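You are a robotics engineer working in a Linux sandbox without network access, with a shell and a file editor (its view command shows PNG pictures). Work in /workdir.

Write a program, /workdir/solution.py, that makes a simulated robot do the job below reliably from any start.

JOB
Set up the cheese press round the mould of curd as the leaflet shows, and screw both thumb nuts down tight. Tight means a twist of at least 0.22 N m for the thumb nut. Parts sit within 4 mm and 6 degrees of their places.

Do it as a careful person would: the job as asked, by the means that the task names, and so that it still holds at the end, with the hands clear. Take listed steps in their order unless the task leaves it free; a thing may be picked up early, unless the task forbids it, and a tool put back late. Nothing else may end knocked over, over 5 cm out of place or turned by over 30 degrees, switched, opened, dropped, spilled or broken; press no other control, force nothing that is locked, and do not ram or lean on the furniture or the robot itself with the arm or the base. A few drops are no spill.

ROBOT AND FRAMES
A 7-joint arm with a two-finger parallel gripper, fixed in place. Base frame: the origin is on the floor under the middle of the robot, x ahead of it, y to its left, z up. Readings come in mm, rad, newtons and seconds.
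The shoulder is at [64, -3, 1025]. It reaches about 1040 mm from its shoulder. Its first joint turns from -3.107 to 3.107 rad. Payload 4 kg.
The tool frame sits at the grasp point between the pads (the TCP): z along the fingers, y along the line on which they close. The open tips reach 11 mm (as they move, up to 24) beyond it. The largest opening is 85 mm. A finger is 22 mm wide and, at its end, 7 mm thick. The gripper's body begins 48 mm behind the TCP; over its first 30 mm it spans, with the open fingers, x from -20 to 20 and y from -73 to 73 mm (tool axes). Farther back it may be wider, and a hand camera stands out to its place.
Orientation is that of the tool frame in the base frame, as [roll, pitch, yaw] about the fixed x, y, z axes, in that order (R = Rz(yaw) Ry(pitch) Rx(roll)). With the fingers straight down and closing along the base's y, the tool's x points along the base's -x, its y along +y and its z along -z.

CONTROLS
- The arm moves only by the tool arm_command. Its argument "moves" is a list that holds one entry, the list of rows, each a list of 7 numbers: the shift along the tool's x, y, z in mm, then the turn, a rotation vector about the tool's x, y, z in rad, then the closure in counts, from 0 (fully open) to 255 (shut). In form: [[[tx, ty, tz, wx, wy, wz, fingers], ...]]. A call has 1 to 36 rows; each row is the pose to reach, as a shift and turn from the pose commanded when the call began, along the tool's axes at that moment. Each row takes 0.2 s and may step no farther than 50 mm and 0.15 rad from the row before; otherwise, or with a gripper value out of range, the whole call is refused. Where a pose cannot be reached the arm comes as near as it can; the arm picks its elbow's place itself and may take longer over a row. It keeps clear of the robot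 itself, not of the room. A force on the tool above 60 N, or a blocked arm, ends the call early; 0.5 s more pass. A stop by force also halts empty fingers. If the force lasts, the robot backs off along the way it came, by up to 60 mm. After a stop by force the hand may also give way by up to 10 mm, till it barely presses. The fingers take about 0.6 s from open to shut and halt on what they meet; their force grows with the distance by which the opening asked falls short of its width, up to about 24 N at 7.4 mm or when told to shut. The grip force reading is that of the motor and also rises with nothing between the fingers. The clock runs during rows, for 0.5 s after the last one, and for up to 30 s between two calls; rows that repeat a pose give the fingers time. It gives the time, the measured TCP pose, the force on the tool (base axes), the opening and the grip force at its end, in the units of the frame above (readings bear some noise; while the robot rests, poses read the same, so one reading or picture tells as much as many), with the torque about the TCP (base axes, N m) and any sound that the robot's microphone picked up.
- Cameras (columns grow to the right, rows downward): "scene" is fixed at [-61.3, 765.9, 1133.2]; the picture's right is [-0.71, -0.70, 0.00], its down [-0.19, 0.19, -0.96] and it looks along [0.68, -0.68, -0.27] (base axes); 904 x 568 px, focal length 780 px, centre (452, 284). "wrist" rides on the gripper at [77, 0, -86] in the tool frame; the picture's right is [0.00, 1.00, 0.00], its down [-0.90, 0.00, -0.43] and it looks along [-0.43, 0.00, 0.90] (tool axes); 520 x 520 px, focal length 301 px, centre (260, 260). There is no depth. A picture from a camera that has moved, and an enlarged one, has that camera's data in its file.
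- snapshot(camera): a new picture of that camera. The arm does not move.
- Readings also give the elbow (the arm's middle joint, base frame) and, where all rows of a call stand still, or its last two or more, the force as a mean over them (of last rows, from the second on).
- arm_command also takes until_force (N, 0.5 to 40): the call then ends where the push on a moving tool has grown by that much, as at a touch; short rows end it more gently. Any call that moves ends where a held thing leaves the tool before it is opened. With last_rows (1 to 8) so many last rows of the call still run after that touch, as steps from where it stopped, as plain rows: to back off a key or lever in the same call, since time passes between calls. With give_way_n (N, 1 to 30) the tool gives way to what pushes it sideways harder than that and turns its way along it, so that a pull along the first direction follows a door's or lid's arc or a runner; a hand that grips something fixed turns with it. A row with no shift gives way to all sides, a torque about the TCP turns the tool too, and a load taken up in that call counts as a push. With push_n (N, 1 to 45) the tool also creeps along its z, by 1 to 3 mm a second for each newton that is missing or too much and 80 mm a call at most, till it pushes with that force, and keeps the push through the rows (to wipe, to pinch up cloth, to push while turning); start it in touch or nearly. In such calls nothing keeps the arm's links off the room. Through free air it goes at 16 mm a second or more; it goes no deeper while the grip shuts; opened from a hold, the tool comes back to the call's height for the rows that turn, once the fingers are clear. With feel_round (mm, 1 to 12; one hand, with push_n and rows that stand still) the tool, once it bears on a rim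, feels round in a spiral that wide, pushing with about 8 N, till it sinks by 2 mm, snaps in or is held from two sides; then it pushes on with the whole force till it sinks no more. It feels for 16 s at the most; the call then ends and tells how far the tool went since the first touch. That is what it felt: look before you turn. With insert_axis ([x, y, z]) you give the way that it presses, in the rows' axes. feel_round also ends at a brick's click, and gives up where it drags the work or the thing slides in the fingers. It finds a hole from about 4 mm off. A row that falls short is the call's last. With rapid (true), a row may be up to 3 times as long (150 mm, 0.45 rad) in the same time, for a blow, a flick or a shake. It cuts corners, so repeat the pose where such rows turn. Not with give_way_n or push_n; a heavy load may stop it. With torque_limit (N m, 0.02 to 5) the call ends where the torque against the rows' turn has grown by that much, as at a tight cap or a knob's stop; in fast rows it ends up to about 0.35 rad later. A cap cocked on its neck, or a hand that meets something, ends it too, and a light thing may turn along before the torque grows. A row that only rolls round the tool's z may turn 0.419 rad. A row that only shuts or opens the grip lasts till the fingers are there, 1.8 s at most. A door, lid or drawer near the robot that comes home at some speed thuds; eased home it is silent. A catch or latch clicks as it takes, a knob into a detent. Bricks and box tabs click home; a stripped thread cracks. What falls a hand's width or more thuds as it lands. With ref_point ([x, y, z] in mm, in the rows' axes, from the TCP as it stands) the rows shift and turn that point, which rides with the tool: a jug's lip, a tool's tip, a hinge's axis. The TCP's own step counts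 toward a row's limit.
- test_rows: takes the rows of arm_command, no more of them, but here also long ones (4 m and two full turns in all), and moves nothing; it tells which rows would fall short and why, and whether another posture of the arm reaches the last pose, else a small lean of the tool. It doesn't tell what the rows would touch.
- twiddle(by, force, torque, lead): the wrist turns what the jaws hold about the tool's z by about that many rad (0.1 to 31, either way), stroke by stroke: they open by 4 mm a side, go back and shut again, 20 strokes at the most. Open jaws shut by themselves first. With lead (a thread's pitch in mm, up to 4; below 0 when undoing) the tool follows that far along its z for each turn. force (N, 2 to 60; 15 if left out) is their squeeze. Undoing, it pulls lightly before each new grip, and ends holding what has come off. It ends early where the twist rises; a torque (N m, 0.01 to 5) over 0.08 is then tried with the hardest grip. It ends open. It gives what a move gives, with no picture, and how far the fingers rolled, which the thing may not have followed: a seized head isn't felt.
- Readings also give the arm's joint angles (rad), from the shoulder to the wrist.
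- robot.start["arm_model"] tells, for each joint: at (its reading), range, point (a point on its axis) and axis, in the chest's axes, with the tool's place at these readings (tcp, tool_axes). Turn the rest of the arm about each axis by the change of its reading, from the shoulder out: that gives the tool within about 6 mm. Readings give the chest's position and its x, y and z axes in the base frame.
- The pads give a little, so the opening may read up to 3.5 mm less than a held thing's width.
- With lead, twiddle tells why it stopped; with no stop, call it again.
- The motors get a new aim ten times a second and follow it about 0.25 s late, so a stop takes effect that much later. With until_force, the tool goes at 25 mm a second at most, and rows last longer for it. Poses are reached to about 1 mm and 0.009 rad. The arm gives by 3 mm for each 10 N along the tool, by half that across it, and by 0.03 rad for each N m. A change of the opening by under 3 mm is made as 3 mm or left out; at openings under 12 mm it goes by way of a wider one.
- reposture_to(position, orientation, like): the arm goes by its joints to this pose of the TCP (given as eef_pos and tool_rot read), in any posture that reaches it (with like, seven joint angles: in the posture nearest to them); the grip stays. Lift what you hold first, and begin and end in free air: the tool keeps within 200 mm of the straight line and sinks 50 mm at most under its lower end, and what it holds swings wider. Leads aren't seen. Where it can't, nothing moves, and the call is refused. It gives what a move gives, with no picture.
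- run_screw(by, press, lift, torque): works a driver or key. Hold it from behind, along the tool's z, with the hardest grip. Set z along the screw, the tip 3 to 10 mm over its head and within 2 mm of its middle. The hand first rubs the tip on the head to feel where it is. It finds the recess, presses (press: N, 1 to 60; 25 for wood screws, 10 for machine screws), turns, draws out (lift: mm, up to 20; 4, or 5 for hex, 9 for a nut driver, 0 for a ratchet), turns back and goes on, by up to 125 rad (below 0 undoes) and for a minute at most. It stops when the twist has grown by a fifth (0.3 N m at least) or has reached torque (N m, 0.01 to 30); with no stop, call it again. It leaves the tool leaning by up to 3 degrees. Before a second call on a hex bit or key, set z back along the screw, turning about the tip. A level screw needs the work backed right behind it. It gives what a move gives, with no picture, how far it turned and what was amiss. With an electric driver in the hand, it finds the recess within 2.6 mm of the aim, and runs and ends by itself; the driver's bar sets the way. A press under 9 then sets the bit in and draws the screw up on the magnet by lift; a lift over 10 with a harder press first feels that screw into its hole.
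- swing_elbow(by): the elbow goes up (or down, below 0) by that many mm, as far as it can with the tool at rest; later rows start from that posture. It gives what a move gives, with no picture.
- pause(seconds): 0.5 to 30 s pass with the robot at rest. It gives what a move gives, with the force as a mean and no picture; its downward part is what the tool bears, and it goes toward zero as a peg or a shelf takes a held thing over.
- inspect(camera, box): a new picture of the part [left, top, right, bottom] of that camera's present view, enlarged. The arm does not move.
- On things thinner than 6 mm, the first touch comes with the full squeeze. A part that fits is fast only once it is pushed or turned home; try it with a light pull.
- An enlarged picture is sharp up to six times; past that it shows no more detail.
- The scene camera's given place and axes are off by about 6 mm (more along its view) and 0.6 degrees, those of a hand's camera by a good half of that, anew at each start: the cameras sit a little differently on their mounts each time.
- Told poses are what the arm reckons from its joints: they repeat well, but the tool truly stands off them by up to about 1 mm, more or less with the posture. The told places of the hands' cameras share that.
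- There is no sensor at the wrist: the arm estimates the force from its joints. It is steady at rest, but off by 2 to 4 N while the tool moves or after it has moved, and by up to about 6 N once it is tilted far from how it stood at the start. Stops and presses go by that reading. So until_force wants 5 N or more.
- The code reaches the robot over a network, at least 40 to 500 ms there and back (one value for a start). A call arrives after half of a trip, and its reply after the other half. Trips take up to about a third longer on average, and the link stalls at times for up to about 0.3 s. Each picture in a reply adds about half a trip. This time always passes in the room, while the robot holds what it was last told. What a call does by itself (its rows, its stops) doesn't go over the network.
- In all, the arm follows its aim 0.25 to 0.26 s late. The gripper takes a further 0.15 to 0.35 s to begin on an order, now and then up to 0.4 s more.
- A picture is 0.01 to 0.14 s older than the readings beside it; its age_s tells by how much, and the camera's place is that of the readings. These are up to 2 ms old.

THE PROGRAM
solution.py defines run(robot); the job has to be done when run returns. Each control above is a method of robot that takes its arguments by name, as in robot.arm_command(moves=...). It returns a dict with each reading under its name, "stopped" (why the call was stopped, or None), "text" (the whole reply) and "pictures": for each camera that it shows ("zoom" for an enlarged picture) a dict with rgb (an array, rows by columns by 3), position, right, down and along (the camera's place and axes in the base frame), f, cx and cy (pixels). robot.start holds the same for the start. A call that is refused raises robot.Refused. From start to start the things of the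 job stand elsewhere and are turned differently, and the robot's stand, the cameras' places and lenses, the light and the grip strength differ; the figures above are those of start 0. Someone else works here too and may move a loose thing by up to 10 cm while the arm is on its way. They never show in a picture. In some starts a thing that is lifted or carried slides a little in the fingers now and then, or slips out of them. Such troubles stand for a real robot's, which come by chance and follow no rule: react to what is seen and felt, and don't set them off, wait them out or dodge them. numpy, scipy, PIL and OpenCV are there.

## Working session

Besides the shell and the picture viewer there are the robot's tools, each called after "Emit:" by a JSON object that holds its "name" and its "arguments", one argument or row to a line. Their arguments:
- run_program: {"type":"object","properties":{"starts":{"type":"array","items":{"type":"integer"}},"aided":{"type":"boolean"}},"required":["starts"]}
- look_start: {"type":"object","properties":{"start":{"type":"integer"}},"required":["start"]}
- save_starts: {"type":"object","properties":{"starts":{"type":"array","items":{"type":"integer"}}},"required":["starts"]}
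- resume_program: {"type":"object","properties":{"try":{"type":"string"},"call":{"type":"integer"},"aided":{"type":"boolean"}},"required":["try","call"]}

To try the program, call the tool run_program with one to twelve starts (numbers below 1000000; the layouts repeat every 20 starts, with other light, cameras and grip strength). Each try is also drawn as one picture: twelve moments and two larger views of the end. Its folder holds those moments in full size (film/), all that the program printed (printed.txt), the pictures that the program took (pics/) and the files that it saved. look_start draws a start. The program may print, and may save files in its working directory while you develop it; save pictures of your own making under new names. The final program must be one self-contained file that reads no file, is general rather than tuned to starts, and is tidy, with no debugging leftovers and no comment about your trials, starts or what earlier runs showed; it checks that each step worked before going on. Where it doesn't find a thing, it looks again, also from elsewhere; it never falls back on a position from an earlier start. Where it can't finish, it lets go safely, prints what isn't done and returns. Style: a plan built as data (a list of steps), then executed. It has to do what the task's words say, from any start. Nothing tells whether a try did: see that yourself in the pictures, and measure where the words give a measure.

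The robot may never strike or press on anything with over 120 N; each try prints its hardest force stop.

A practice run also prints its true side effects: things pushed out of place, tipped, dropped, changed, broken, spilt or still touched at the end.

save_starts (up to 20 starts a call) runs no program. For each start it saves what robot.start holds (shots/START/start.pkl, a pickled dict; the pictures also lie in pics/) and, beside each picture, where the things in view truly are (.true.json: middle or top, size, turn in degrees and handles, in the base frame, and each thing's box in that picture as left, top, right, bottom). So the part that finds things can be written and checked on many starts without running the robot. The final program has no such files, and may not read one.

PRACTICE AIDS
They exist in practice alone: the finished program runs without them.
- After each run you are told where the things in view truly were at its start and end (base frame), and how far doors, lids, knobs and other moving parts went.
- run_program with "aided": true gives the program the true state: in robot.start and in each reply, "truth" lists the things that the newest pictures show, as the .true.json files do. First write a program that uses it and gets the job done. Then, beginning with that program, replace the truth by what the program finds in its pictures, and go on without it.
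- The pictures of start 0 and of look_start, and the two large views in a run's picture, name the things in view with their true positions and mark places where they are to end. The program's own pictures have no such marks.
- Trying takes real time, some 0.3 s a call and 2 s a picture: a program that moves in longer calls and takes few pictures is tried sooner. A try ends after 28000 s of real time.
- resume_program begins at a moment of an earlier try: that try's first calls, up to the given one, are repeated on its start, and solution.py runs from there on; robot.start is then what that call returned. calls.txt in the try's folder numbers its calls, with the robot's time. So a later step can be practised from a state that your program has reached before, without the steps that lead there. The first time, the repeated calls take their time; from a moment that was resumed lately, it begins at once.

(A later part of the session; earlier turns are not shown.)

```bash
cd /workdir; head -c 3500 runs/004_start0/printed.txt; ls runs/004_start0/pics | grep png | tr '\n' ' '
```

```text
time_s: 2.1
eef_pos: [450.4, 199.7, 1099.5]
tool_rot: [3.14, 0.0, -3.141]
wrist_force: [-0.7, 0.3, 0.5]
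wrist_torque: [0.02, -0.14, 0.02]
grip_width: 85.1
grip_force: 0.1
joint angles: [0.517, 0.298, 0.07, 1.33, -0.021, 1.513, 2.691]
elbow: [170.0, 56.9, 1426.9]
joints allow a turn about the tool's z of: [6.283, -0.349]
chest position: [-0.0, 0.1, 1024.7]
chest axes: [[1.0, -0.0001, 0.0], [0.0001, 1.0, 0.0], [0.0, 0.0, 1.0]]
dict_keys(['stopped', 'text', 'time_s', 'eef_pos', 'tool_rot', 'wrist_force', 'wrist_torque', 'grip_width', 'grip_force', 'joint angles', 'elbow', "joints allow a turn about the tool's z of", 'chest position', 'chest axes', 'truth', 'pictures']) dict_keys([]) 0.8388543128967285
1 t 2.1 p [450.4, 199.7, 1099.5] rot [3.14, 0.0, -3.141] F [-0.7, 0.3, 0.5] T [0.02, -0.14, 0.02] w 85.1 0.1 stop None
2 t 2.9 p [449.5, 200.2, 1100.3] rot [3.142, 0.002, -3.141] F [-1.2, 0.5, 0.5] T [0.02, -0.17, 0.19] w 85.1 0.1 stop None
3 t 3.7 p [450.0, 199.8, 1100.7] rot [3.14, 0.002, -3.141] F [-1.0, 0.2, 0.6] T [0.02, -0.03, 0.19] w 85.1 0.1 stop None
g0 t 4.5 p [450.0, 199.9, 1100.5] rot [3.142, 0.002, -3.141] F [-1.0, 0.2, 0.6] T [0.02, -0.04, 0.19] w 85.1 0.1 stop None
g30 t 5.6 p [450.8, 200.3, 1099.9] rot [-3.138, -0.002, 3.141] F [-1.1, -0.2, 1.5] T [0.07, 0.03, 0.07] w 75.1 0.0 stop None
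g60 t 6.8 p [450.8, 200.3, 1099.9] rot [-3.138, -0.002, 3.141] F [-1.1, -0.2, 1.5] T [0.07, 0.03, 0.08] w 65.1 0.0 stop None
g90 t 8.0 p [450.8, 200.3, 1099.9] rot [-3.138, -0.002, 3.141] F [-1.2, -0.2, 1.5] T [0.07, 0.03, 0.07] w 55.1 0.0 stop None
g120 t 9.1 p [450.8, 200.4, 1099.9] rot [-3.138, -0.002, 3.141] F [-1.1, -0.2, 1.5] T [0.07, 0.03, 0.07] w 45.1 0.1 stop None
g150 t 10.7 p [450.8, 200.3, 1099.9] rot [-3.138, -0.002, 3.141] F [-1.1, -0.1, 1.6] T [0.06, 0.03, 0.07] w 35.1 0.1 stop None
g180 t 11.8 p [450.8, 200.3, 1099.9] rot [-3.138, -0.002, 3.141] F [-1.2, -0.1, 1.5] T [0.06, 0.02, 0.08] w 25.2 0.0 stop None
g200 t 12.8 p [450.8, 200.3, 1099.9] rot [-3.138, -0.002, 3.141] F [-1.2, -0.1, 1.5] T [0.06, 0.03, 0.07] w 18.1 0.0 stop None
g210 t 14.1 p [450.8, 200.3, 1099.9] rot [-3.138, -0.002, 3.141] F [-1.2, -0.1, 1.5] T [0.06, 0.04, 0.08] w 15.2 0.1 stop None
g220 t 15.3 p [450.8, 200.3, 1099.9] rot [-3.138, -0.002, 3.141] F [-1.2, -0.1, 1.5] T [0.06, 0.03, 0.07] w 11.8 0.1 stop None
g230 t 16.6 p [450.8, 200.3, 1099.9] rot [-3.138, -0.002, 3.141] F [-1.1, -0.1, 1.5] T [0.06, 0.04, 0.06] w 8.1 0.0 stop None
g240 t 17.9 p [450.8, 200.3, 1099.9] rot [-3.138, -0.002, 3.141] F [-1.2, -0.1, 1.5] T [0.06, 0.04, 0.07] w 5.9 0.1 stop None
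g255 t 19.0 p [450.8, 200.3, 1099.9] rot [-3.138, -0.002, 3.141] F [-1.1, -0.1, 1.5] T [0.06, 0.04, 0.07] w 0.0 19.0 stop None
g0 t 20.6 p [450.8, 200.3, 1099.9] rot [-3.138, -0.002, 3.141] F [-1.2, -0.1, 1.5] T [0.05, 0.04, 0.06] w 85.1 0.1 stop None
whey t 23.4 p [612.0, 377.1, 1020.3] rot [-3.14, 0.0, 3.141] F [0.1, -1.1, 0.0] T [0.26, 0.11, 0.03] w 85.1 0.1 stop None
mould t 26.6 p [470.0, 371.5, 870.2] rot [3.14, 0.002, 3.14] F [1.8, -0.5, 1.0] T [0.2, 0.41, 0.01] w 85.1 0.1 stop None
follower t 32.4 p [636.7, -58.9, 829.7] rot [-3.138, -0.004, 3.141] F [0.4, -1.5, 1.0] T [0.16, 0.18, -0.04] w 85.1 0.0 stop None
pusher t 36.6 p [480.0, -156.9, 840.0] rot [3.138, 0.0, -3.14] F [-0.3, -0.2, 1.9] T [-0.02, 0.09, -0.03] w 85.1 0.1 stop None
dark t 41.1 p [424.0, 155.7, 839.5] rot [3.14, 0.002, -3.142] F [1.1, -0.7, 1.8] T [0.16, 0.16, 0.2] w 85.1 0.0 stop None
pale t 44.5 p [491.4, 129.2, 839.6] rot [-3.1000_scene.png 000_wrist.png 023_wrist.png 024_zoom.png 026_wrist.png 027_zoom.png 031_wrist.png 032_zoom.png 035_wrist.png 036_zoom.png 038_wrist.png 039_zoom.png 042_wrist.png 043_zoom.png 045_wrist.png 046_zoom.png 049_wrist.png 050_zoom.png 052_wrist.png 053_zoom.png 056_wrist.png 057_zoom.png 058_zoom.png 
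```

```bash
cd /workdir; cat > dev/sheet.py <<'E'
import sys,cv2,numpy as np
def sheet(paths,out,cols=3,w=520,label=True):
    ims=[]
    for p in paths:
        im=cv2.imread(p) if isinstance(p,str) else p
        im=cv2.resize(im,(w,int(im.shape[0]*w/im.shape[1])),interpolation=cv2.INTER_AREA)
        if label and isinstance(p,str): cv2.putText(im,p.split('/')[-1][:-4],(3,14),0,.5,(0,255,255),1)
        ims.append(im)
    rows=[]
    for i in range(0,len(ims),cols):
        r=ims[i:i+cols]; h=max(x.shape[0] for x in r)
        r=[np.pad(x,((0,h-x.shape[0]),(0,0),(0,0))) for x in r]
        r=np.hstack(r); rows.append(np.pad(r,((0,0),(0,cols*w-r.shape[1]),(0,0))))
    cv2.imwrite(out,np.vstack(rows))
if __name__=='__main__':
    sheet(sys.argv[4:],sys.argv[1],int(sys.argv[2]),int(sys.argv[3]))
E
cd runs/004_start0/pics; python3 /workdir/dev/sheet.py /workdir/v/a.png 4 440 024_zoom.png 027_zoom.png 032_zoom.png 036_zoom.png 039_zoom.png 043_zoom.png 046_zoom.png 050_zoom.png 053_zoom.png 057_zoom.png 049_wrist.png 058_zoom.png
```

```text
(no output)
```

View /workdir/v/a.png

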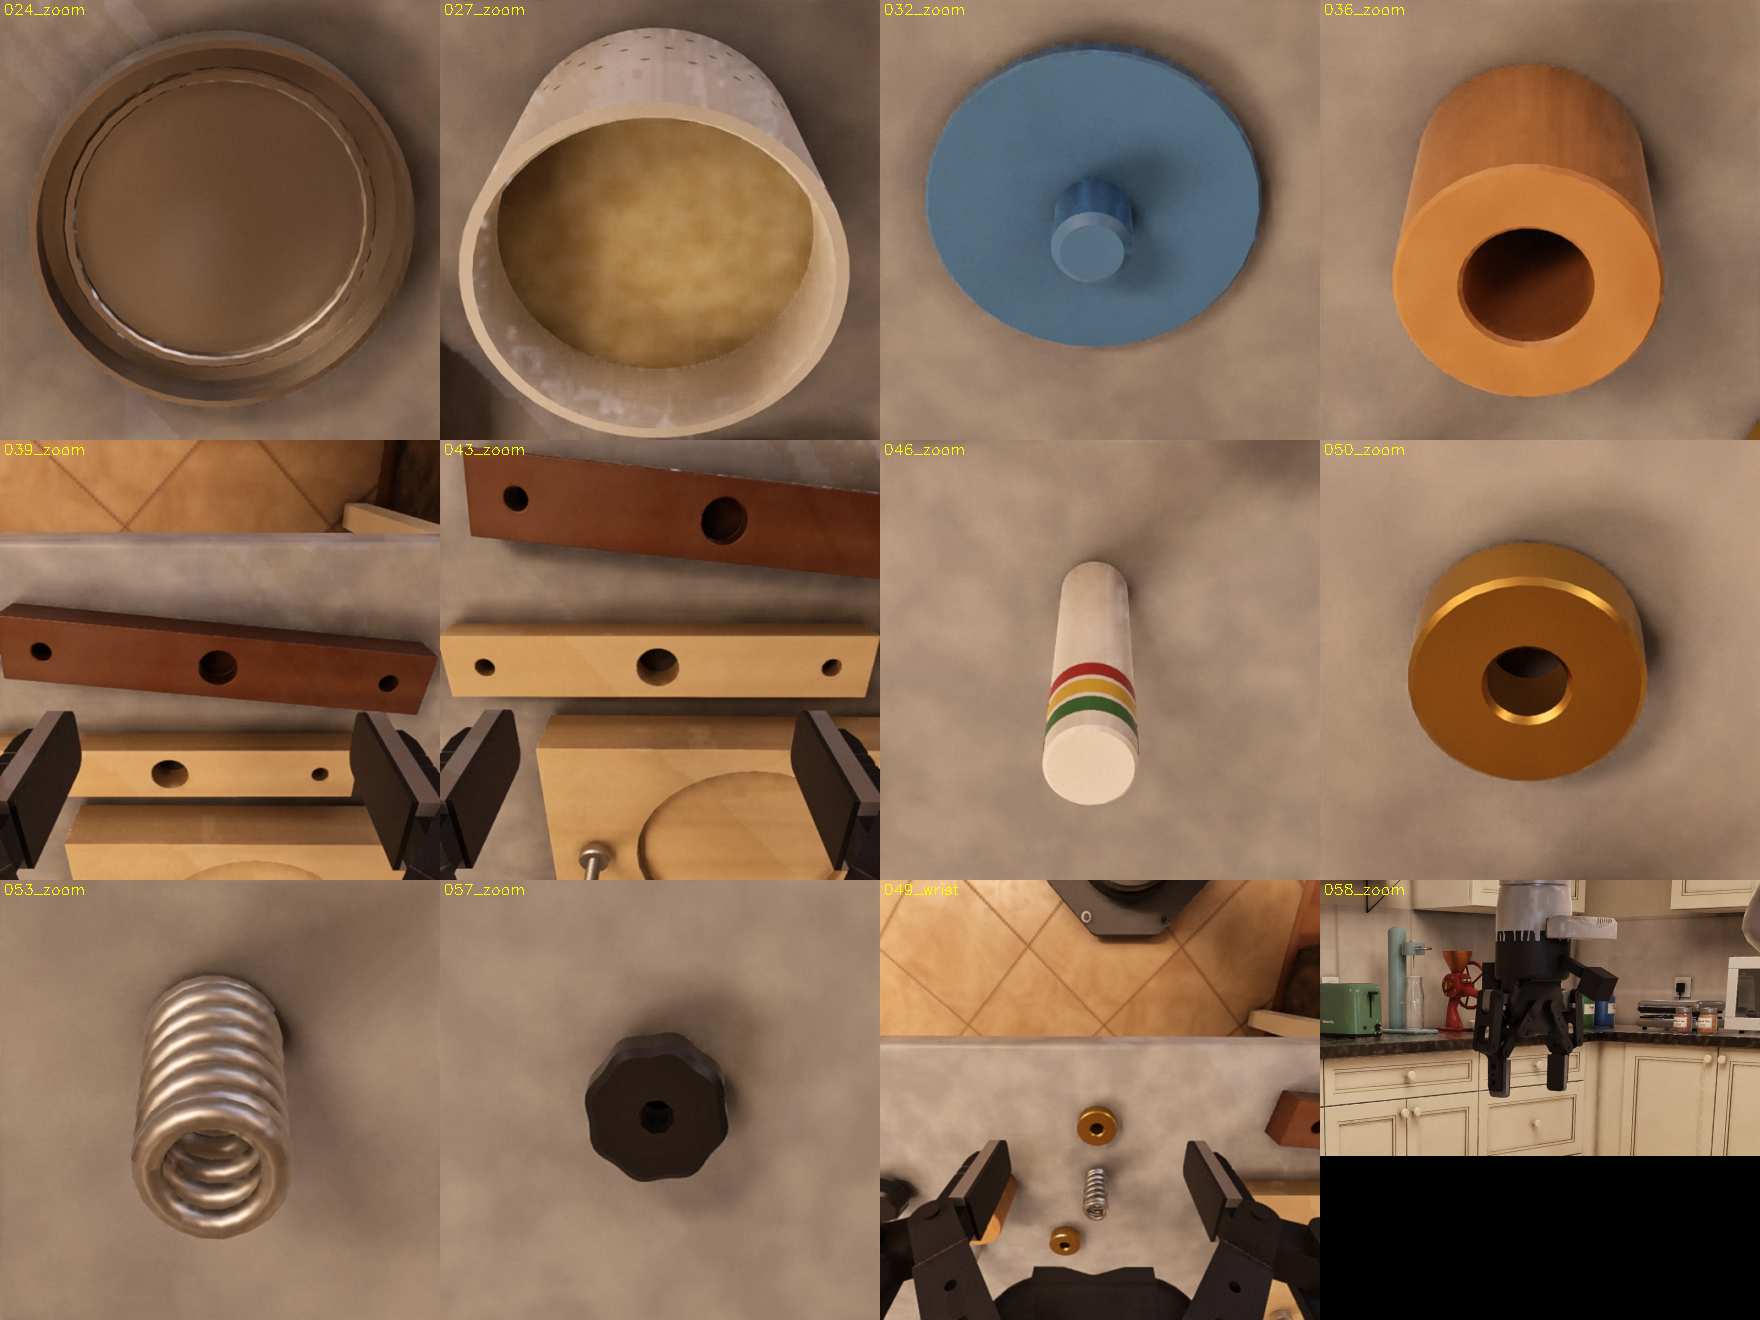

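```bash
cd /workdir; cat > dev/vis.py <<'E'
import cv2,json,numpy as np
def load(p):
    p=p.replace('.png','')
    d=json.load(open(p+'.json')); d={k:(np.array(v,float) if isinstance(v,list) else v) for k,v in d.items()}
    d['rgb']=cv2.imread(p+'.png')[:,:,::-1].copy(); return d
def proj(c,P):
    v=np.asarray(P,float)-c['position']; z=v@c['along']
    return np.stack([c['cx']+c['f']*(v@c['right'])/z,c['cy']+c['f']*(v@c['down'])/z],-1)
def back(c,uv,z):
    uv=np.asarray(uv,float)
    d=c['along']+(uv[...,:1]-c['cx'])/c['f']*c['right']+(uv[...,1:]-c['cy'])/c['f']*c['down']
    return c['position']+d*((z-c['position'][2])/d[...,2:])
def rect(c,ctr,z,half,n=500,hy=None):
    s=np.linspace(-half,half,n); s2=s if hy is None else np.arange(-hy,hy,s[1]-s[0])
    Y,X=np.meshgrid(ctr[1]+s,ctr[0]+s2)
    uv=proj(c,np.stack([X,Y,np.full_like(X,z)],-1)).astype('f4')-.5
    return cv2.remap(c['rgb'],uv[...,0],uv[...,1],cv2.INTER_LINEAR)
def samp(c,P):
    uv=proj(c,P).astype('f4')-.5
    return cv2.remap(c['rgb'].astype('f4'),uv[...,0],uv[...,1],cv2.INTER_LINEAR)
def circ(c,ctr,z,r,w=3,it=4,arc=None):
    ctr=np.array(ctr[:2],float); a=np.linspace(0,2*np.pi,120,endpoint=False) if arc is None else np.radians(np.linspace(*arc,100))
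    n=np.stack([np.cos(a),np.sin(a)],-1)
    for k in range(it):
        s=np.linspace(-w,w,81)
        xy=ctr+n[:,None]*(r+s)[None,:,None]
        v=samp(c,np.concatenate([xy,np.full(xy.shape[:2]+(1,),z)],-1))
        g=np.linalg.norm(cv2.GaussianBlur(np.gradient(v,axis=1),(5,3),0),axis=2)
        d=s[g.argmax(1)]; A=np.c_[n,np.ones(len(a))]; W=np.ones(len(a))
        for j in range(10):
            x=np.linalg.lstsq(A*W[:,None],d*W,rcond=None)[0]; W=1/(1+((d-A@x)/(w*.1))**2)
        ctr=ctr+x[:2]; r+=x[2]; w*=.7
    return np.round(ctr,2),round(r,2),round(W.mean(),2)
E
cat > dev/m1.py <<'E'
from vis import *
from sheet import sheet
D='/workdir/runs/004_start0/pics/'
ims=[]
for f,ctr,z,half in (('024_zoom',(656,408),758,65),('027_zoom',(485,371),812,50),('032_zoom',(653,-59),766,20),('036_zoom',(495,-157),780,25),('050_zoom',(437,-72),750,20),('053_zoom',(487,-73),774.5,15),('057_zoom',(721,-165),760,25),('046_zoom',(573,-189),825,15)):
    c=load(D+f); im=rect(c,ctr,z,half)[:,:,::-1].copy()
    if 'zoom' in f and f[:3] in('057','024'): im=cv2.convertScaleAbs(im,alpha=2.0)
    st=5 if half<30 else 10
    for k in np.arange(-100,100,st):
        p=int(250+k/half*250); cv2.line(im,(p,245),(p,255),(0,255,0)); cv2.line(im,(245,p),(255,p),(0,255,0))
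    ims.append(im)
sheet(ims,'/workdir/v/a.png',4,450)
def f(n,*a,**k): print(n,a,circ(load(D+n),*a,**k))
f('024_zoom',(656,408),758,60); f('024_zoom',(656,408),758,58,w=1.5)
f('027_zoom',(485,371),812,45); f('027_zoom',(485,371),812,41.5,w=2)
f('036_zoom',(495,-157),780,20);f('036_zoom',(495,-157),780,10)
f('050_zoom',(437,-72),750,14);f('050_zoom',(437,-72),750,5,w=2)
for y in (-84,0,84):
    f('043_zoom',(507,129+y),756,5 if y else 10,w=3)
    f('039_zoom',(438+y*.1,156+y),758,5 if y else 10,w=3)
E
cd dev; python3 m1.py
```

```text
024_zoom ((656, 408), 758, 60) (array([656.98, 408.17]), np.float64(58.48), np.float64(0.32))
024_zoom ((656, 408), 758, 58) (array([656.72, 407.87]), np.float64(58.47), np.float64(0.21))
027_zoom ((485, 371), 812, 45) (array([484.38, 370.29]), np.float64(44.31), np.float64(0.7))
027_zoom ((485, 371), 812, 41.5) (array([484.52, 370.33]), np.float64(41.18), np.float64(0.52))
036_zoom ((495, -157), 780, 20) (array([ 494.13, -158.96]), np.float64(19.52), np.float64(0.6))
036_zoom ((495, -157), 780, 10) (array([ 494.2 , -158.89]), np.float64(9.52), np.float64(0.8))
050_zoom ((437, -72), 750, 14) (array([436.51, -74.05]), np.float64(13.14), np.float64(0.52))
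050_zoom ((437, -72), 750, 5) (array([435.81, -73.95]), np.float64(4.69), np.float64(0.54))
043_zoom ((507, 45), 756, 5) (array([507.01,  44.  ]), np.float64(4.73), np.float64(0.71))
039_zoom ((429.6, 72), 758, 5) (array([428.63,  71.97]), np.float64(4.77), np.float64(0.66))
043_zoom ((507, 129), 756, 10) (array([506.93, 127.54]), np.float64(10.37), np.float64(0.62))
039_zoom ((438.0, 156), 758, 10) (array([437.27, 154.99]), np.float64(9.37), np.float64(0.68))
043_zoom ((507, 213), 756, 5) (array([506.72, 211.49]), np.float64(4.76), np.float64(0.67))
039_zoom ((446.4, 240), 758, 5) (array([445.95, 238.33]), np.float64(4.74), np.float64(0.64))
```

View /workdir/v/a.png

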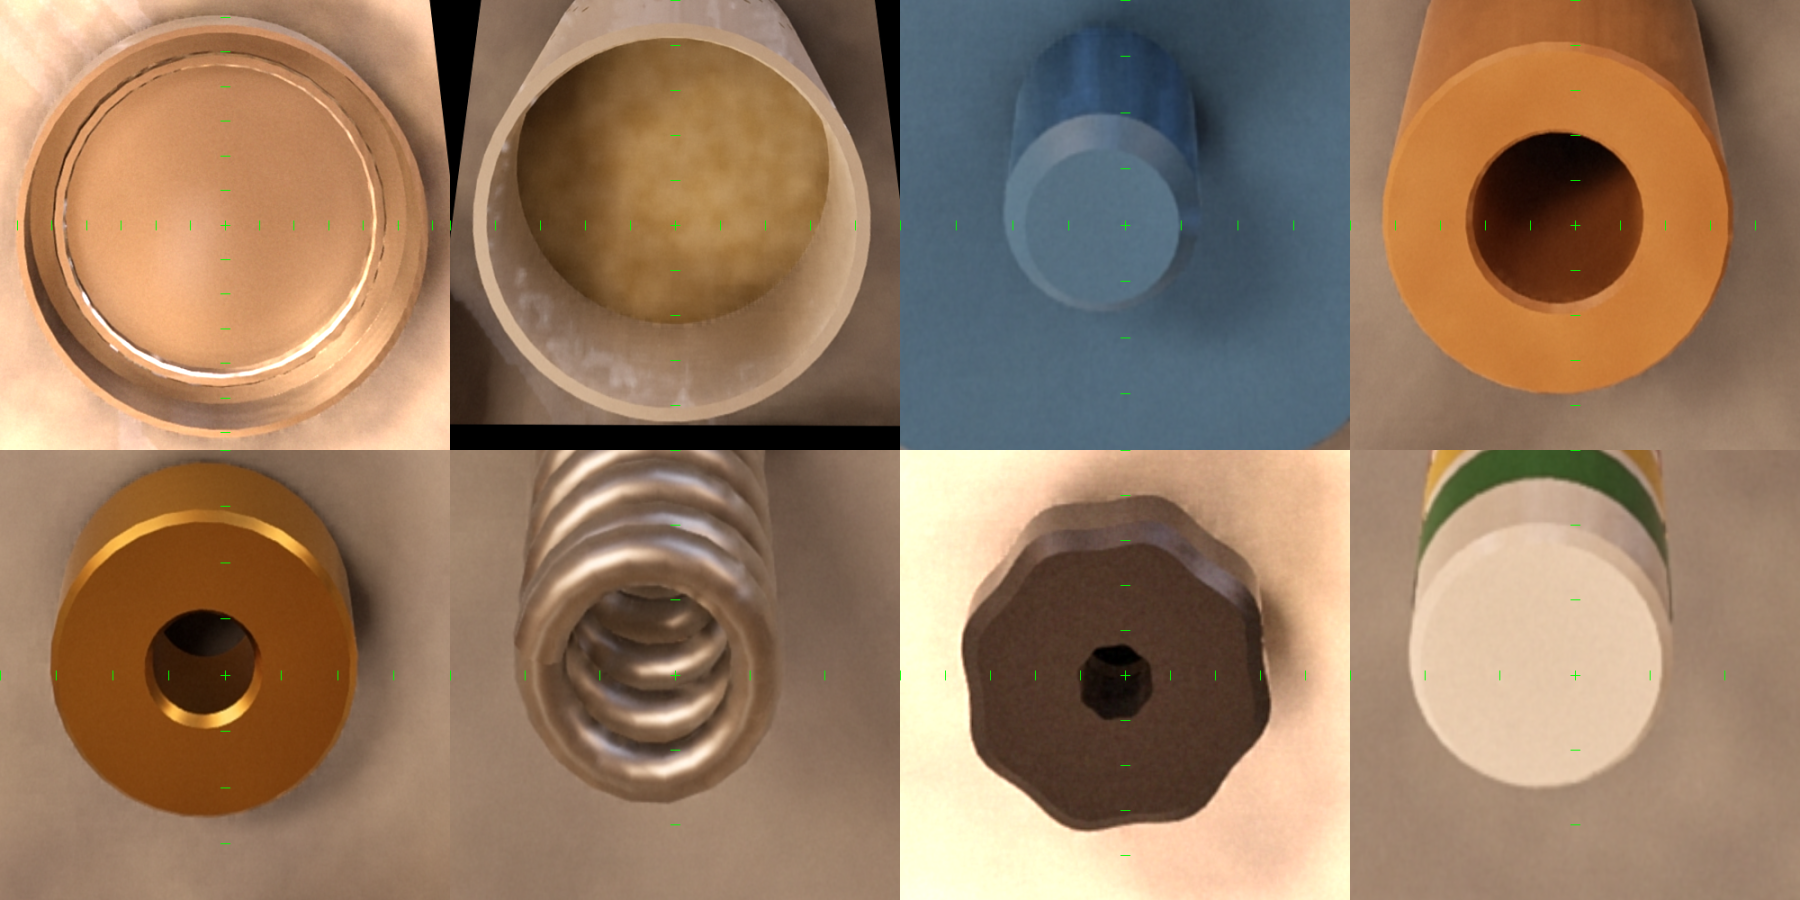

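```bash
cd /workdir; python3 - <<'E'
import pickle,numpy as np
from scipy.spatial.transform import Rotation as Rot
for s in range(20):
    d=pickle.load(open(f'shots/{s}/start.pkl','rb')); R=Rot.from_euler('xyz',d['tool_rot']).as_matrix(); c=d['pictures']['wrist']
    print(s,d['joint angles'],np.round(R.T@(c['position']-d['eef_pos']),1),np.round(R.T@c['along'],3),c['rgb'].shape,d['pictures']['scene']['rgb'].shape)
E
cat > dev/lib1.py <<'E'
import numpy as np, time, pickle, json
from scipy.spatial.transform import Rotation as Rot
def ori(h=0,lean=0):
    return Rot.from_euler('z',h).as_matrix()@np.diag([1.,-1,-1])@Rot.from_euler('y',lean).as_matrix()
def counts(w): return float(np.clip((85-w)*3,0,255))
def tip(w): return np.sqrt(57.5**2-(w/2-5.5)**2)-33
def U(a): return np.array([np.cos(a),np.sin(a),0.])
Z=np.array([0,0,1.])
class Arm:
    def __init__(s,robot):
        s.r=robot; s.take(robot.start); s.g=255 if robot.start['grip_force']>5 else counts(robot.start['grip_width']); s.T={}
        s.h=np.arctan2(s.R[1,0],s.R[0,0]); s.lean=np.arcsin(s.R[2,0])
        a=np.arctan2(s.p[1],s.p[0]-60)+robot.start['joint angles'][6]
        s.h+=2*np.pi*np.round((a-s.h)/2/np.pi)
        s.truth=robot.start.get('truth')
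    def take(s,d):
        s.d=d
        if 'eef_pos' in d:
            s.p=np.array(d['eef_pos'],float); s.R=Rot.from_euler('xyz',d['tool_rot']).as_matrix()
        if d.get('truth'): s.truth=d['truth']
        return d
    def show(s,tag=''):
        d=s.d
        print(tag,'t',d['time_s'],'p',d['eef_pos'],'F',d['wrist_force'],'T',d['wrist_torque'],'w',d['grip_width'],d['grip_force'],'stop',d['stopped'],*[l for l in d['text'].split('\n') if not l.startswith(('time_s','eef','tool_rot','wrist_','grip_','joint','elbow','chest','truth'))],flush=True)
    def go(s,p,h=None,lean=None,step=40,hold=0,**kw):
        p=np.array(p,float); h=s.h if h is None else h; lean=s.lean if lean is None else lean
        n=int(max(1,np.ceil(np.linalg.norm(p-s.p)/step),np.ceil(np.hypot(h-s.h,lean-s.lean)/.135)))
        ps=[(s.p+(p-s.p)*k/n,ori(s.h+(h-s.h)*k/n,s.lean+(lean-s.lean)*k/n)) for k in range(1,n+1)]
        ps+= [ps[-1]]*hold
        while ps:
            part,ps=ps[:20],ps[20:]
            rows=[[*map(float,s.R.T@(p-s.p)),*map(float,Rot.from_matrix(s.R.T@R).as_rotvec()),s.g] for p,R in part]
            d=s.take(s.r.arm_command(moves=[rows],**kw))
            if d['stopped']: break
        s.h,s.lean=h,lean
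        if d['stopped'] and not kw: s.show('STOP')
        return d
    def over(s,p,h=None,lean=None,z=1000):
        s.go([*s.p[:2],max(z,s.p[2])]); s.go([*p[:2],z],h,lean); s.go(p)
    def grip(s,w,n=1):
        s.g=counts(w)
        return s.take(s.r.arm_command(moves=[[[0,0,0,0,0,0,s.g]]*n]))
    def thing(s,name,k=0):
        return [x for x in s.truth if name in x['name']][k]
    def snap(s,cam='wrist'): return s.take(s.r.snapshot(camera=cam))
    def zoom(s,cam,P,half):
        pic=s.cam(cam); v=np.array(P)-pic['position']; z=v@pic['along']
        u=pic['cx']+pic['f']*(v@pic['right'])/z; w=pic['cy']+pic['f']*(v@pic['down'])/z
        W,H=(520,520) if cam=='wrist' else (904,568)
        h=min(max(half*pic['f']/z,H/12),H/2)
        hx=h*W/H
        u=np.clip(u,hx,W-hx); w=np.clip(w,h,H-h)
        return s.take(s.r.inspect(camera=cam,box=[int(u-hx),int(w-h),int(u+hx),int(w+h)]))
    def cam(s,cam):
        c=s.r.start['pictures'][cam] if cam in s.r.start['pictures'] else None
        if cam=='scene': return c or SCENE
        al=np.array([-.4305,0,.9026]); ri=np.array([0,1.,0])
        return dict(position=s.p+s.R@[77,0,-86.3],right=s.R@ri,down=s.R@np.cross(al,ri),along=s.R@al,f=300.7,cx=260,cy=260)
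SCENE={k:np.array(v) for k,v in {"position": [-61.3, 765.9, 1133.2], "right": [-0.7102, -0.704, 0.0], "down": [-0.1896, 0.1913, -0.9631], "along": [0.678, -0.684, -0.2693], "f": 780.3, "cx": 452.0, "cy": 284.0}.items()}
E
cat dev/lib1.py > solution.py; cat >> solution.py <<'E'
def run(robot):
    a=Arm(robot); T={}
    for x in a.truth: T.setdefault(x['name'].split()[-1] if 'bar' not in x['name'] else x['name'].split()[0],[]).append(x)
    def c(n,k=0): return np.array([*T[n][k]['centre'][:2],0.])
    B=c('base'); by=np.radians(T['base'][0]['yaw'])%np.pi
    print(B,by,a.h)
    a.go([450,200,1100],0,.44); print(a.d['joint angles'])
    for p in ([620,380,1120],[620,180,1120],[620,-50,1120]):
        a.go(p); a.snap()
    a.go([*B[:2],1000],0,.3); a.snap(); a.go([B[0]-30,B[1],880],0,.3); a.snap()
    def pick(p,h,lean,w,look=70,half=40):
        a.grip(w); a.over(p+Z*look,h,lean); a.snap(); a.go(p+Z*10); a.go(p,step=10,until_force=8); a.show(' down')
        a.grip(0,2); a.show(' shut'); a.go(p+Z*60,step=20); a.show(' up'); a.snap(); a.zoom('wrist',a.p+a.R[:,2]*20,half); a.zoom('scene',a.p-Z*20,60)
    def put(p,h,lean,z1,w,half=40):
        a.over(p+Z*25,h,lean,z=1030); a.snap(); a.go(p); a.go(p); a.show(' hover'); a.zoom('wrist',a.p+a.R[:,2]*30,half)
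        a.go([*p[:2],z1],step=3,until_force=8); a.show(' touch'); a.zoom('scene',a.p-Z*20,70)
        a.grip(w,2); a.show(' open'); a.go(a.p+Z*40,step=20); a.snap()
    d=U(by+np.pi/2)
    print('pan'); pick(c('pan')+59*U(np.pi)+Z*(748.5+24.3),np.pi/2,0,14,half=80)
    put(B+59*d+Z*815,by,0,780,12,half=80)
    print('mould'); pick(c('mould')+43.5*U(np.pi)+Z*(791+24.3),np.pi/2,0,16,half=70)
    put(B+43.5*d+Z*875,by,0,825,14,half=70)
    print('follower'); pick(c('disc')+Z*(751+24.4),0,0,34,half=50)
    put(B+Z*885,by-np.pi/2,0,825,28,half=60)
    print('block'); pick(c('block')+Z*(762+22.6),0,0,56)
    put(B+Z*895,by-np.pi/2,0,850,50)
    h=np.radians(T['dark'][0]['yaw'])%np.pi
    print('dark'); pick(c('dark')+Z*(745+22)-U(h)*4,h,.26,50,half=110)
    put(B-U(by)*4+Z*995,by,.26,870,44,half=110)
    a.go(a.p+Z*60); a.zoom('scene',B+Z*860,130)
E
```

```text
0 [0.983, 0.321, -0.045, 1.616, 0.016, 1.203, 2.11] [ 76.9  -0.2 -86.6] [-0.429  0.     0.903] (520, 520, 3) (568, 904, 3)
1 [0.244, 0.468, -0.45, 1.21, 0.199, 1.508, 2.477] [ 76.    0.4 -86.4] [-0.43  -0.     0.903] (520, 520, 3) (568, 904, 3)
2 [-0.433, 0.625, -0.939, 1.405, 0.503, 1.361, 2.625] [ 76.    0.5 -86.8] [-0.432  0.     0.902] (520, 520, 3) (568, 904, 3)
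3 [0.309, 0.246, 0.595, 1.45, -0.136, 1.485, -2.855] [ 77.5  -0.4 -86.6] [-0.429 -0.     0.903] (520, 520, 3) (568, 904, 3)
4 [1.107, 0.426, 0.014, 1.363, -0.007, 1.353, 2.049] [ 76.4  -0.4 -86.4] [-0.431 -0.     0.903] (520, 520, 3) (568, 904, 3)
5 [-0.234, 0.347, -0.754, 1.642, 0.248, 1.251, 2.571] [ 77.7  -0.4 -86.5] [-0.431 -0.001  0.902] (520, 520, 3) (568, 904, 3)
6 [0.017, 0.496, 0.668, 1.391, -0.307, 1.36, -2.485] [ 76.   -0.3 -86.4] [-0.431 -0.001  0.903] (520, 520, 3) (568, 904, 3)
7 [1.121, 0.297, -0.014, 1.475, 0.003, 1.37, 2.005] [ 77.2   0.4 -86.3] [-0.431  0.002  0.903] (520, 520, 3) (568, 904, 3)
8 [0.253, 0.248, 0.553, 1.473, -0.131, 1.457, -2.841] [ 76.4  -0.3 -86.5] [-0.431 -0.002  0.902] (520, 520, 3) (568, 904, 3)
9 [-0.436, 0.468, 0.4, 1.196, -0.176, 1.511, -2.332] [ 76.   -0.4 -86.4] [-0.429 -0.002  0.903] (520, 520, 3) (568, 904, 3)
10 [1.03, 0.279, -0.035, 1.428, 0.009, 1.435, 2.075] [ 77.2   0.5 -86.1] [-0.431 -0.001  0.902] (520, 520, 3) (568, 904, 3)
11 [-0.031, 0.227, 0.478, 1.503, -0.105, 1.435, -2.63] [ 76.3   0.4 -86.5] [-0.429  0.     0.903] (520, 520, 3) (568, 904, 3)
12 [-0.236, 0.48, 0.559, 1.339, -0.251, 1.391, -2.354] [ 77.2   0.7 -86.4] [-0.429  0.001  0.903] (520, 520, 3) (568, 904, 3)
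13 [-0.365, 0.408, -1.08, 1.529, 0.365, 1.421, 2.409] [ 76.2  -0.3 -86.5] [-0.432  0.001  0.902] (520, 520, 3) (568, 904, 3)
14 [0.81, 0.466, -0.024, 1.374, 0.01, 1.3, 2.307] [ 77.7   0.2 -86.5] [-0.431  0.001  0.902] (520, 520, 3) (568, 904, 3)
15 [1.1, 0.417, -0.005, 1.487, 0.002, 1.236, 2.035] [ 76.5   0.7 -86.7] [-0.43   0.     0.903] (520, 520, 3) (568, 904, 3)
16 [0.239, 0.36, 0.873, 1.546, -0.279, 1.367, -2.484] [ 76.2   0.9 -86.5] [-0.428  0.001  0.904] (520, 520, 3) (568, 904, 3)
17 [0.956, 0.286, -0.019, 1.532, 0.003, 1.325, 2.162] [ 76.8  -1.  -86.3] [-0.43   0.     0.903] (520, 520, 3) (568, 904, 3)
18 [1.037, 0.283, -0.052, 1.422, 0.014, 1.436, 2.053] [ 76.2   0.7 -86.3] [-0.431 -0.     0.903] (520, 520, 3) (568, 904, 3)
19 [1.012, 0.258, 0.124, 1.393, -0.031, 1.492, 2.251] [ 76.8  -0.9 -86.5] [-0.43   0.001  0.903] (520, 520, 3) (568, 904, 3)
```

Emit:
{"name": "run_program", "arguments": {
  "starts": [0],
  "aided": true
}}

```text
start 0: the program ran to its end; ended at 153 s after 135 calls; force stops 0; side effects: none; picture: runs/005_start0/film.png
truly, at the start (base frame, mm): cheese press base middle [619.0, 179.0, 848.0], turned -90.0 degrees; gauge post middle [573.0, -189.0, 782.0], turned -105.0 degrees; whey pan middle [656.0, 408.0, 749.0], turned 170.0 degrees; cheese mould middle [485.0, 371.0, 776.0], turned 168.0 degrees; follower disc middle [653.0, -59.0, 753.0], turned 46.0 degrees; pusher block middle [495.0, -157.0, 760.0], turned 106.0 degrees; dark press bar middle [438.0, 156.0, 749.0], turned -96.0 degrees; pale top bar middle [507.0, 129.0, 748.0], turned -90.0 degrees; brass spring seat middle [437.0, -72.0, 745.0], turned 82.0 degrees; coil spring middle [725.0, 26.0, 758.0], turned 30.0 degrees; brass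 spring seat middle [558.0, -101.0, 745.0], turned -103.0 degrees; coil spring middle [487.0, -73.0, 758.0], turned 9.0 degrees; thumb nut middle [721.0, -165.0, 750.0], turned -151.0 degrees; thumb nut middle [502.0, -242.0, 750.0], turned -138.0 degrees
truly, at the end (base frame, mm): cheese press base middle [619.0, 179.0, 848.0], turned -90.0 degrees; gauge post middle [573.0, -189.0, 782.0], turned -105.0 degrees; whey pan middle [618.0, 179.0, 775.0], turned 169.0 degrees; cheese mould middle [618.0, 179.0, 806.0], turned 168.0 degrees; follower disc middle [619.0, 179.0, 832.0], turned 46.0 degrees; pusher block middle [620.0, 179.0, 847.0], turned 105.0 degrees; dark press bar middle [619.0, 179.0, 876.0], turned -90.0 degrees; pale top bar middle [507.0, 129.0, 748.0], turned -90.0 degrees; brass spring seat middle [437.0, -72.0, 745.0], turned 82.0 degrees; coil spring middle [725.0, 26.0, 758.0], turned 30.0 degrees; brass spring seat middle [558.0, -101.0, 745.0], turned -103.0 degrees; coil spring middle [487.0, -73.0, 758.0], turned 9.0 degrees; thumb nut middle [721.0, -165.0, 750.0], turned -151.0 degrees; thumb nut middle [502.0, -242.0, 750.0], turned -138.0 degrees; leaflet middle [917.0, 208.0, 873.0], turned -80.0 degrees
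truly, parts that move: green mailer right lid wing turns from 90 (shut) to 0 (open) degrees: 0 at the start, 0 to 0 on the way, 0 at the end
.14, 0.15, -0.11] w 17.8 24.0 stop None
 touch t 92.2 p [619.0, 179.2, 855.0] F [-0.2, 0.6, 2.2] T [-0.11, -0.02, 0.08] w 17.0 23.8 stop stopped in row 13: the force on the tool changed by as much as was asked; the commanded pose now lies on the row's line, as far along as the tool got stopped in row 13: the force on the tool changed by as much as was asked; the commanded pose now lies on the row's line, as far along as the tool got
 open t 93.7 p [619.0, 179.3, 854.9] F [0.1, 0.7, 1.8] T [-0.12, 0.0, 0.08] w 28.5 0.0 stop None mean force: [0.0, 0.69, 1.9]
block
 down t 105.3 p [494.9, -156.8, 784.6] F [-0.3, -0.9, 1.4] T [0.07, 0.14, 0.04] w 56.2 0.0 stop None
 shut t 106.8 p [494.4, -157.1, 785.1] F [0.2, -1.4, 0.6] T [0.27, 0.07, 0.07] w 38.9 24.5 stop None mean force: [0.06, -1.22, 0.93]
 up t 108.1 p [494.6, -157.1, 844.4] F [0.6, -0.6, -0.5] T [0.21, 0.0, 0.23] w 38.9 23.9 stop None
 hover t 116.9 p [619.1, 179.6, 894.9] F [1.1, -0.5, -0.6] T [0.16, 0.07, -0.13] w 38.9 23.9 stop None
 touch t 119.8 p [619.8, 178.5, 872.1] F [0.4, 0.0, 1.0] T [0.08, 0.16, -0.05] w 38.9 23.4 stop stopped in row 11: the force on the tool changed by as much as was asked; the commanded pose now lies on the row's line, as far along as the tool got stopped in row 11: the force on the tool changed by as much as was asked; the commanded pose now lies on the row's line, as far along as the tool got
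 open t 121.2 p [619.8, 178.5, 872.1] F [0.7, 0.1, 0.6] T [0.06, 0.18, -0.05] w 50.0 0.0 stop None mean force: [0.62, 0.07, 0.81]
dark
 down t 131.1 p [438.0, 151.2, 767.1] F [-0.2, -1.1, 1.0] T [0.31, 0.02, 0.23] w 50.0 0.1 stop None
 shut t 132.9 p [437.9, 151.0, 767.1] F [-0.2, -0.7, 0.1] T [0.24, -0.19, 0.08] w 34.0 23.8 stop None mean force: [-0.06, -0.95, 0.91]
 up t 134.2 p [436.7, 152.4, 827.6] F [-1.3, -0.5, -1.4] T [0.29, -0.12, -0.17] w 34.0 23.7 stop None
 hover t 141.1 p [619.1, 174.6, 994.7] F [0.3, 0.3, 0.2] T [0.16, 0.08, 0.15] w 34.0 23.9 stop None
 touch t 149.7 p [619.5, 174.5, 894.5] F [0.2, -2.8, 2.7] T [0.12, -0.06, 0.18] w 34.0 23.6 stop stopped in row 17: the force on the tool changed by as much as was asked; the commanded pose now lies on the row's line, as far along as the tool got stopped in row 17: the force on the tool changed by as much as was asked; the commanded pose now lies on the row's line, as far along as the tool got
 open t 151.1 p [619.1, 175.5, 894.3] F [0.2, 0.0, 0.2] T [0.13, 0.11, 0.03] w 44.8 0.1 stop None mean force: [0.06, -1.21, 1.12]
```

```bash
cd /workdir; cut -c1-190 runs/005_start0/printed.txt | head -24; ls runs/005_start0/pics | grep png | tr '\n' ' '
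```

```text
[619. 179.   0.] 1.5707963267948966 3.142185307179586
[0.887, 0.044, 0.237, 1.735, 0.302, 1.03, -0.763]
pan
 down t 26.0 p [597.0, 408.7, 773.6] F [1.2, -2.0, 4.3] T [0.37, 0.19, 0.11] w 13.7 0.1 stop None
 shut t 27.3 p [597.3, 408.8, 773.7] F [2.3, -1.7, 4.2] T [0.33, 0.28, -0.08] w 3.3 19.8 stop None mean force: [2.09, -1.72, 4.02]
 up t 28.5 p [595.6, 407.9, 830.7] F [0.7, -0.3, -2.1] T [0.06, 0.43, 0.08] w 3.3 20.0 stop None
 hover t 37.1 p [559.0, 178.4, 815.6] F [0.8, 0.3, -1.5] T [0.27, 0.24, 0.05] w 3.3 19.4 stop None
 touch t 39.4 p [560.9, 178.9, 799.3] F [1.4, 0.1, 2.4] T [0.17, 0.14, 0.22] w 3.0 19.3 stop stopped in row 8: the force on the tool changed by as much as was asked; the commanded pose now l
 open t 41.0 p [559.6, 178.9, 799.3] F [1.4, -0.9, 1.8] T [0.23, 0.37, -0.01] w 11.8 0.0 stop None mean force: [1.56, -0.6, 1.81]
mould
 down t 51.8 p [441.5, 371.3, 815.4] F [-0.4, -0.6, 1.6] T [0.25, 0.0, 0.1] w 15.9 0.1 stop None
 shut t 53.3 p [441.6, 371.3, 815.6] F [0.1, -0.6, 1.7] T [0.24, 0.04, -0.11] w 4.4 21.9 stop None mean force: [-0.13, -0.63, 1.62]
 up t 54.5 p [441.6, 370.5, 874.6] F [-0.2, -1.0, -3.2] T [0.21, 0.25, 0.02] w 4.4 21.5 stop None
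 hover t 61.0 p [575.4, 179.0, 873.9] F [0.4, -0.1, -2.5] T [-0.03, 0.18, 0.13] w 4.4 21.5 stop None
 touch t 64.3 p [575.2, 179.5, 845.8] F [0.0, 0.5, -1.2] T [-0.05, 0.03, 0.22] w 4.4 21.6 stop stopped in row 13: the force on the tool changed by as much as was asked; the commanded pose no
 open t 65.8 p [575.6, 179.5, 845.9] F [0.5, 0.6, 0.6] T [0.05, -0.11, 0.12] w 14.1 0.1 stop None mean force: [0.19, 0.65, 0.21]
follower
 down t 77.2 p [653.3, -59.3, 775.8] F [0.5, -1.1, 2.2] T [0.16, 0.27, -0.33] w 34.0 0.1 stop None
 shut t 78.8 p [653.4, -59.2, 776.1] F [0.4, -1.2, 2.3] T [0.19, 0.23, -0.33] w 17.8 24.2 stop None mean force: [0.41, -1.16, 2.29]
 up t 79.9 p [652.9, -59.4, 834.4] F [0.8, 0.0, -0.7] T [0.21, 0.15, 0.02] w 17.8 24.1 stop None
 hover t 89.0 p [619.2, 179.8, 884.7] F [0.7, -0.9, -0.2] T [0.14, 0.15, -0.11] w 17.8 24.0 stop None
 touch t 92.2 p [619.0, 179.2, 855.0] F [-0.2, 0.6, 2.2] T [-0.11, -0.02, 0.08] w 17.0 23.8 stop stopped in row 13: the force on the tool changed by as much as was asked; the commanded pose 
 open t 93.7 p [619.0, 179.3, 854.9] F [0.1, 0.7, 1.8] T [-0.12, 0.0, 0.08] w 28.5 0.0 stop None mean force: [0.0, 0.69, 1.9]
block
000_scene.png 000_wrist.png 005_wrist.png 007_wrist.png 010_wrist.png 012_wrist.png 014_wrist.png 021_wrist.png 026_wrist.png 027_zoom.png 028_zoom.png 034_wrist.png 037_zoom.png 039_zoom.png 043_wrist.png 049_wrist.png 055_wrist.png 056_zoom.png 057_zoom.png 062_wrist.png 065_zoom.png 067_zoom.png 071_wrist.png 077_wrist.png 083_wrist.png 084_zoom.png 085_zoom.png 090_wrist.png 093_zoom.png 096_zoom.png 099_wrist.png 106_wrist.png 111_wrist.png 112_zoom.png 113_zoom.png 118_wrist.png 122_zoom.png 124_zoom.png 127_wrist.png 133_wrist.png 139_wrist.png 140_zoom.png 141_zoom.png 146_wrist.png 149_zoom.png 153_zoom.png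 156_wrist.png 158_zoom.png 
```

```bash
cd /workdir/runs/005_start0/pics; python3 /workdir/dev/sheet.py /workdir/v/a.png 4 440 005_wrist.png 007_wrist.png 010_wrist.png 012_wrist.png 026_wrist.png 034_wrist.png 055_wrist.png 062_wrist.png 083_wrist.png 122_zoom.png 139_wrist.png 146_wrist.png;  python3 /workdir/dev/sheet.py /workdir/v/b.png 3 560 028_zoom.png 057_zoom.png 096_zoom.png 141_zoom.png 153_zoom.png 158_zoom.png
```

```text
(no output)
```

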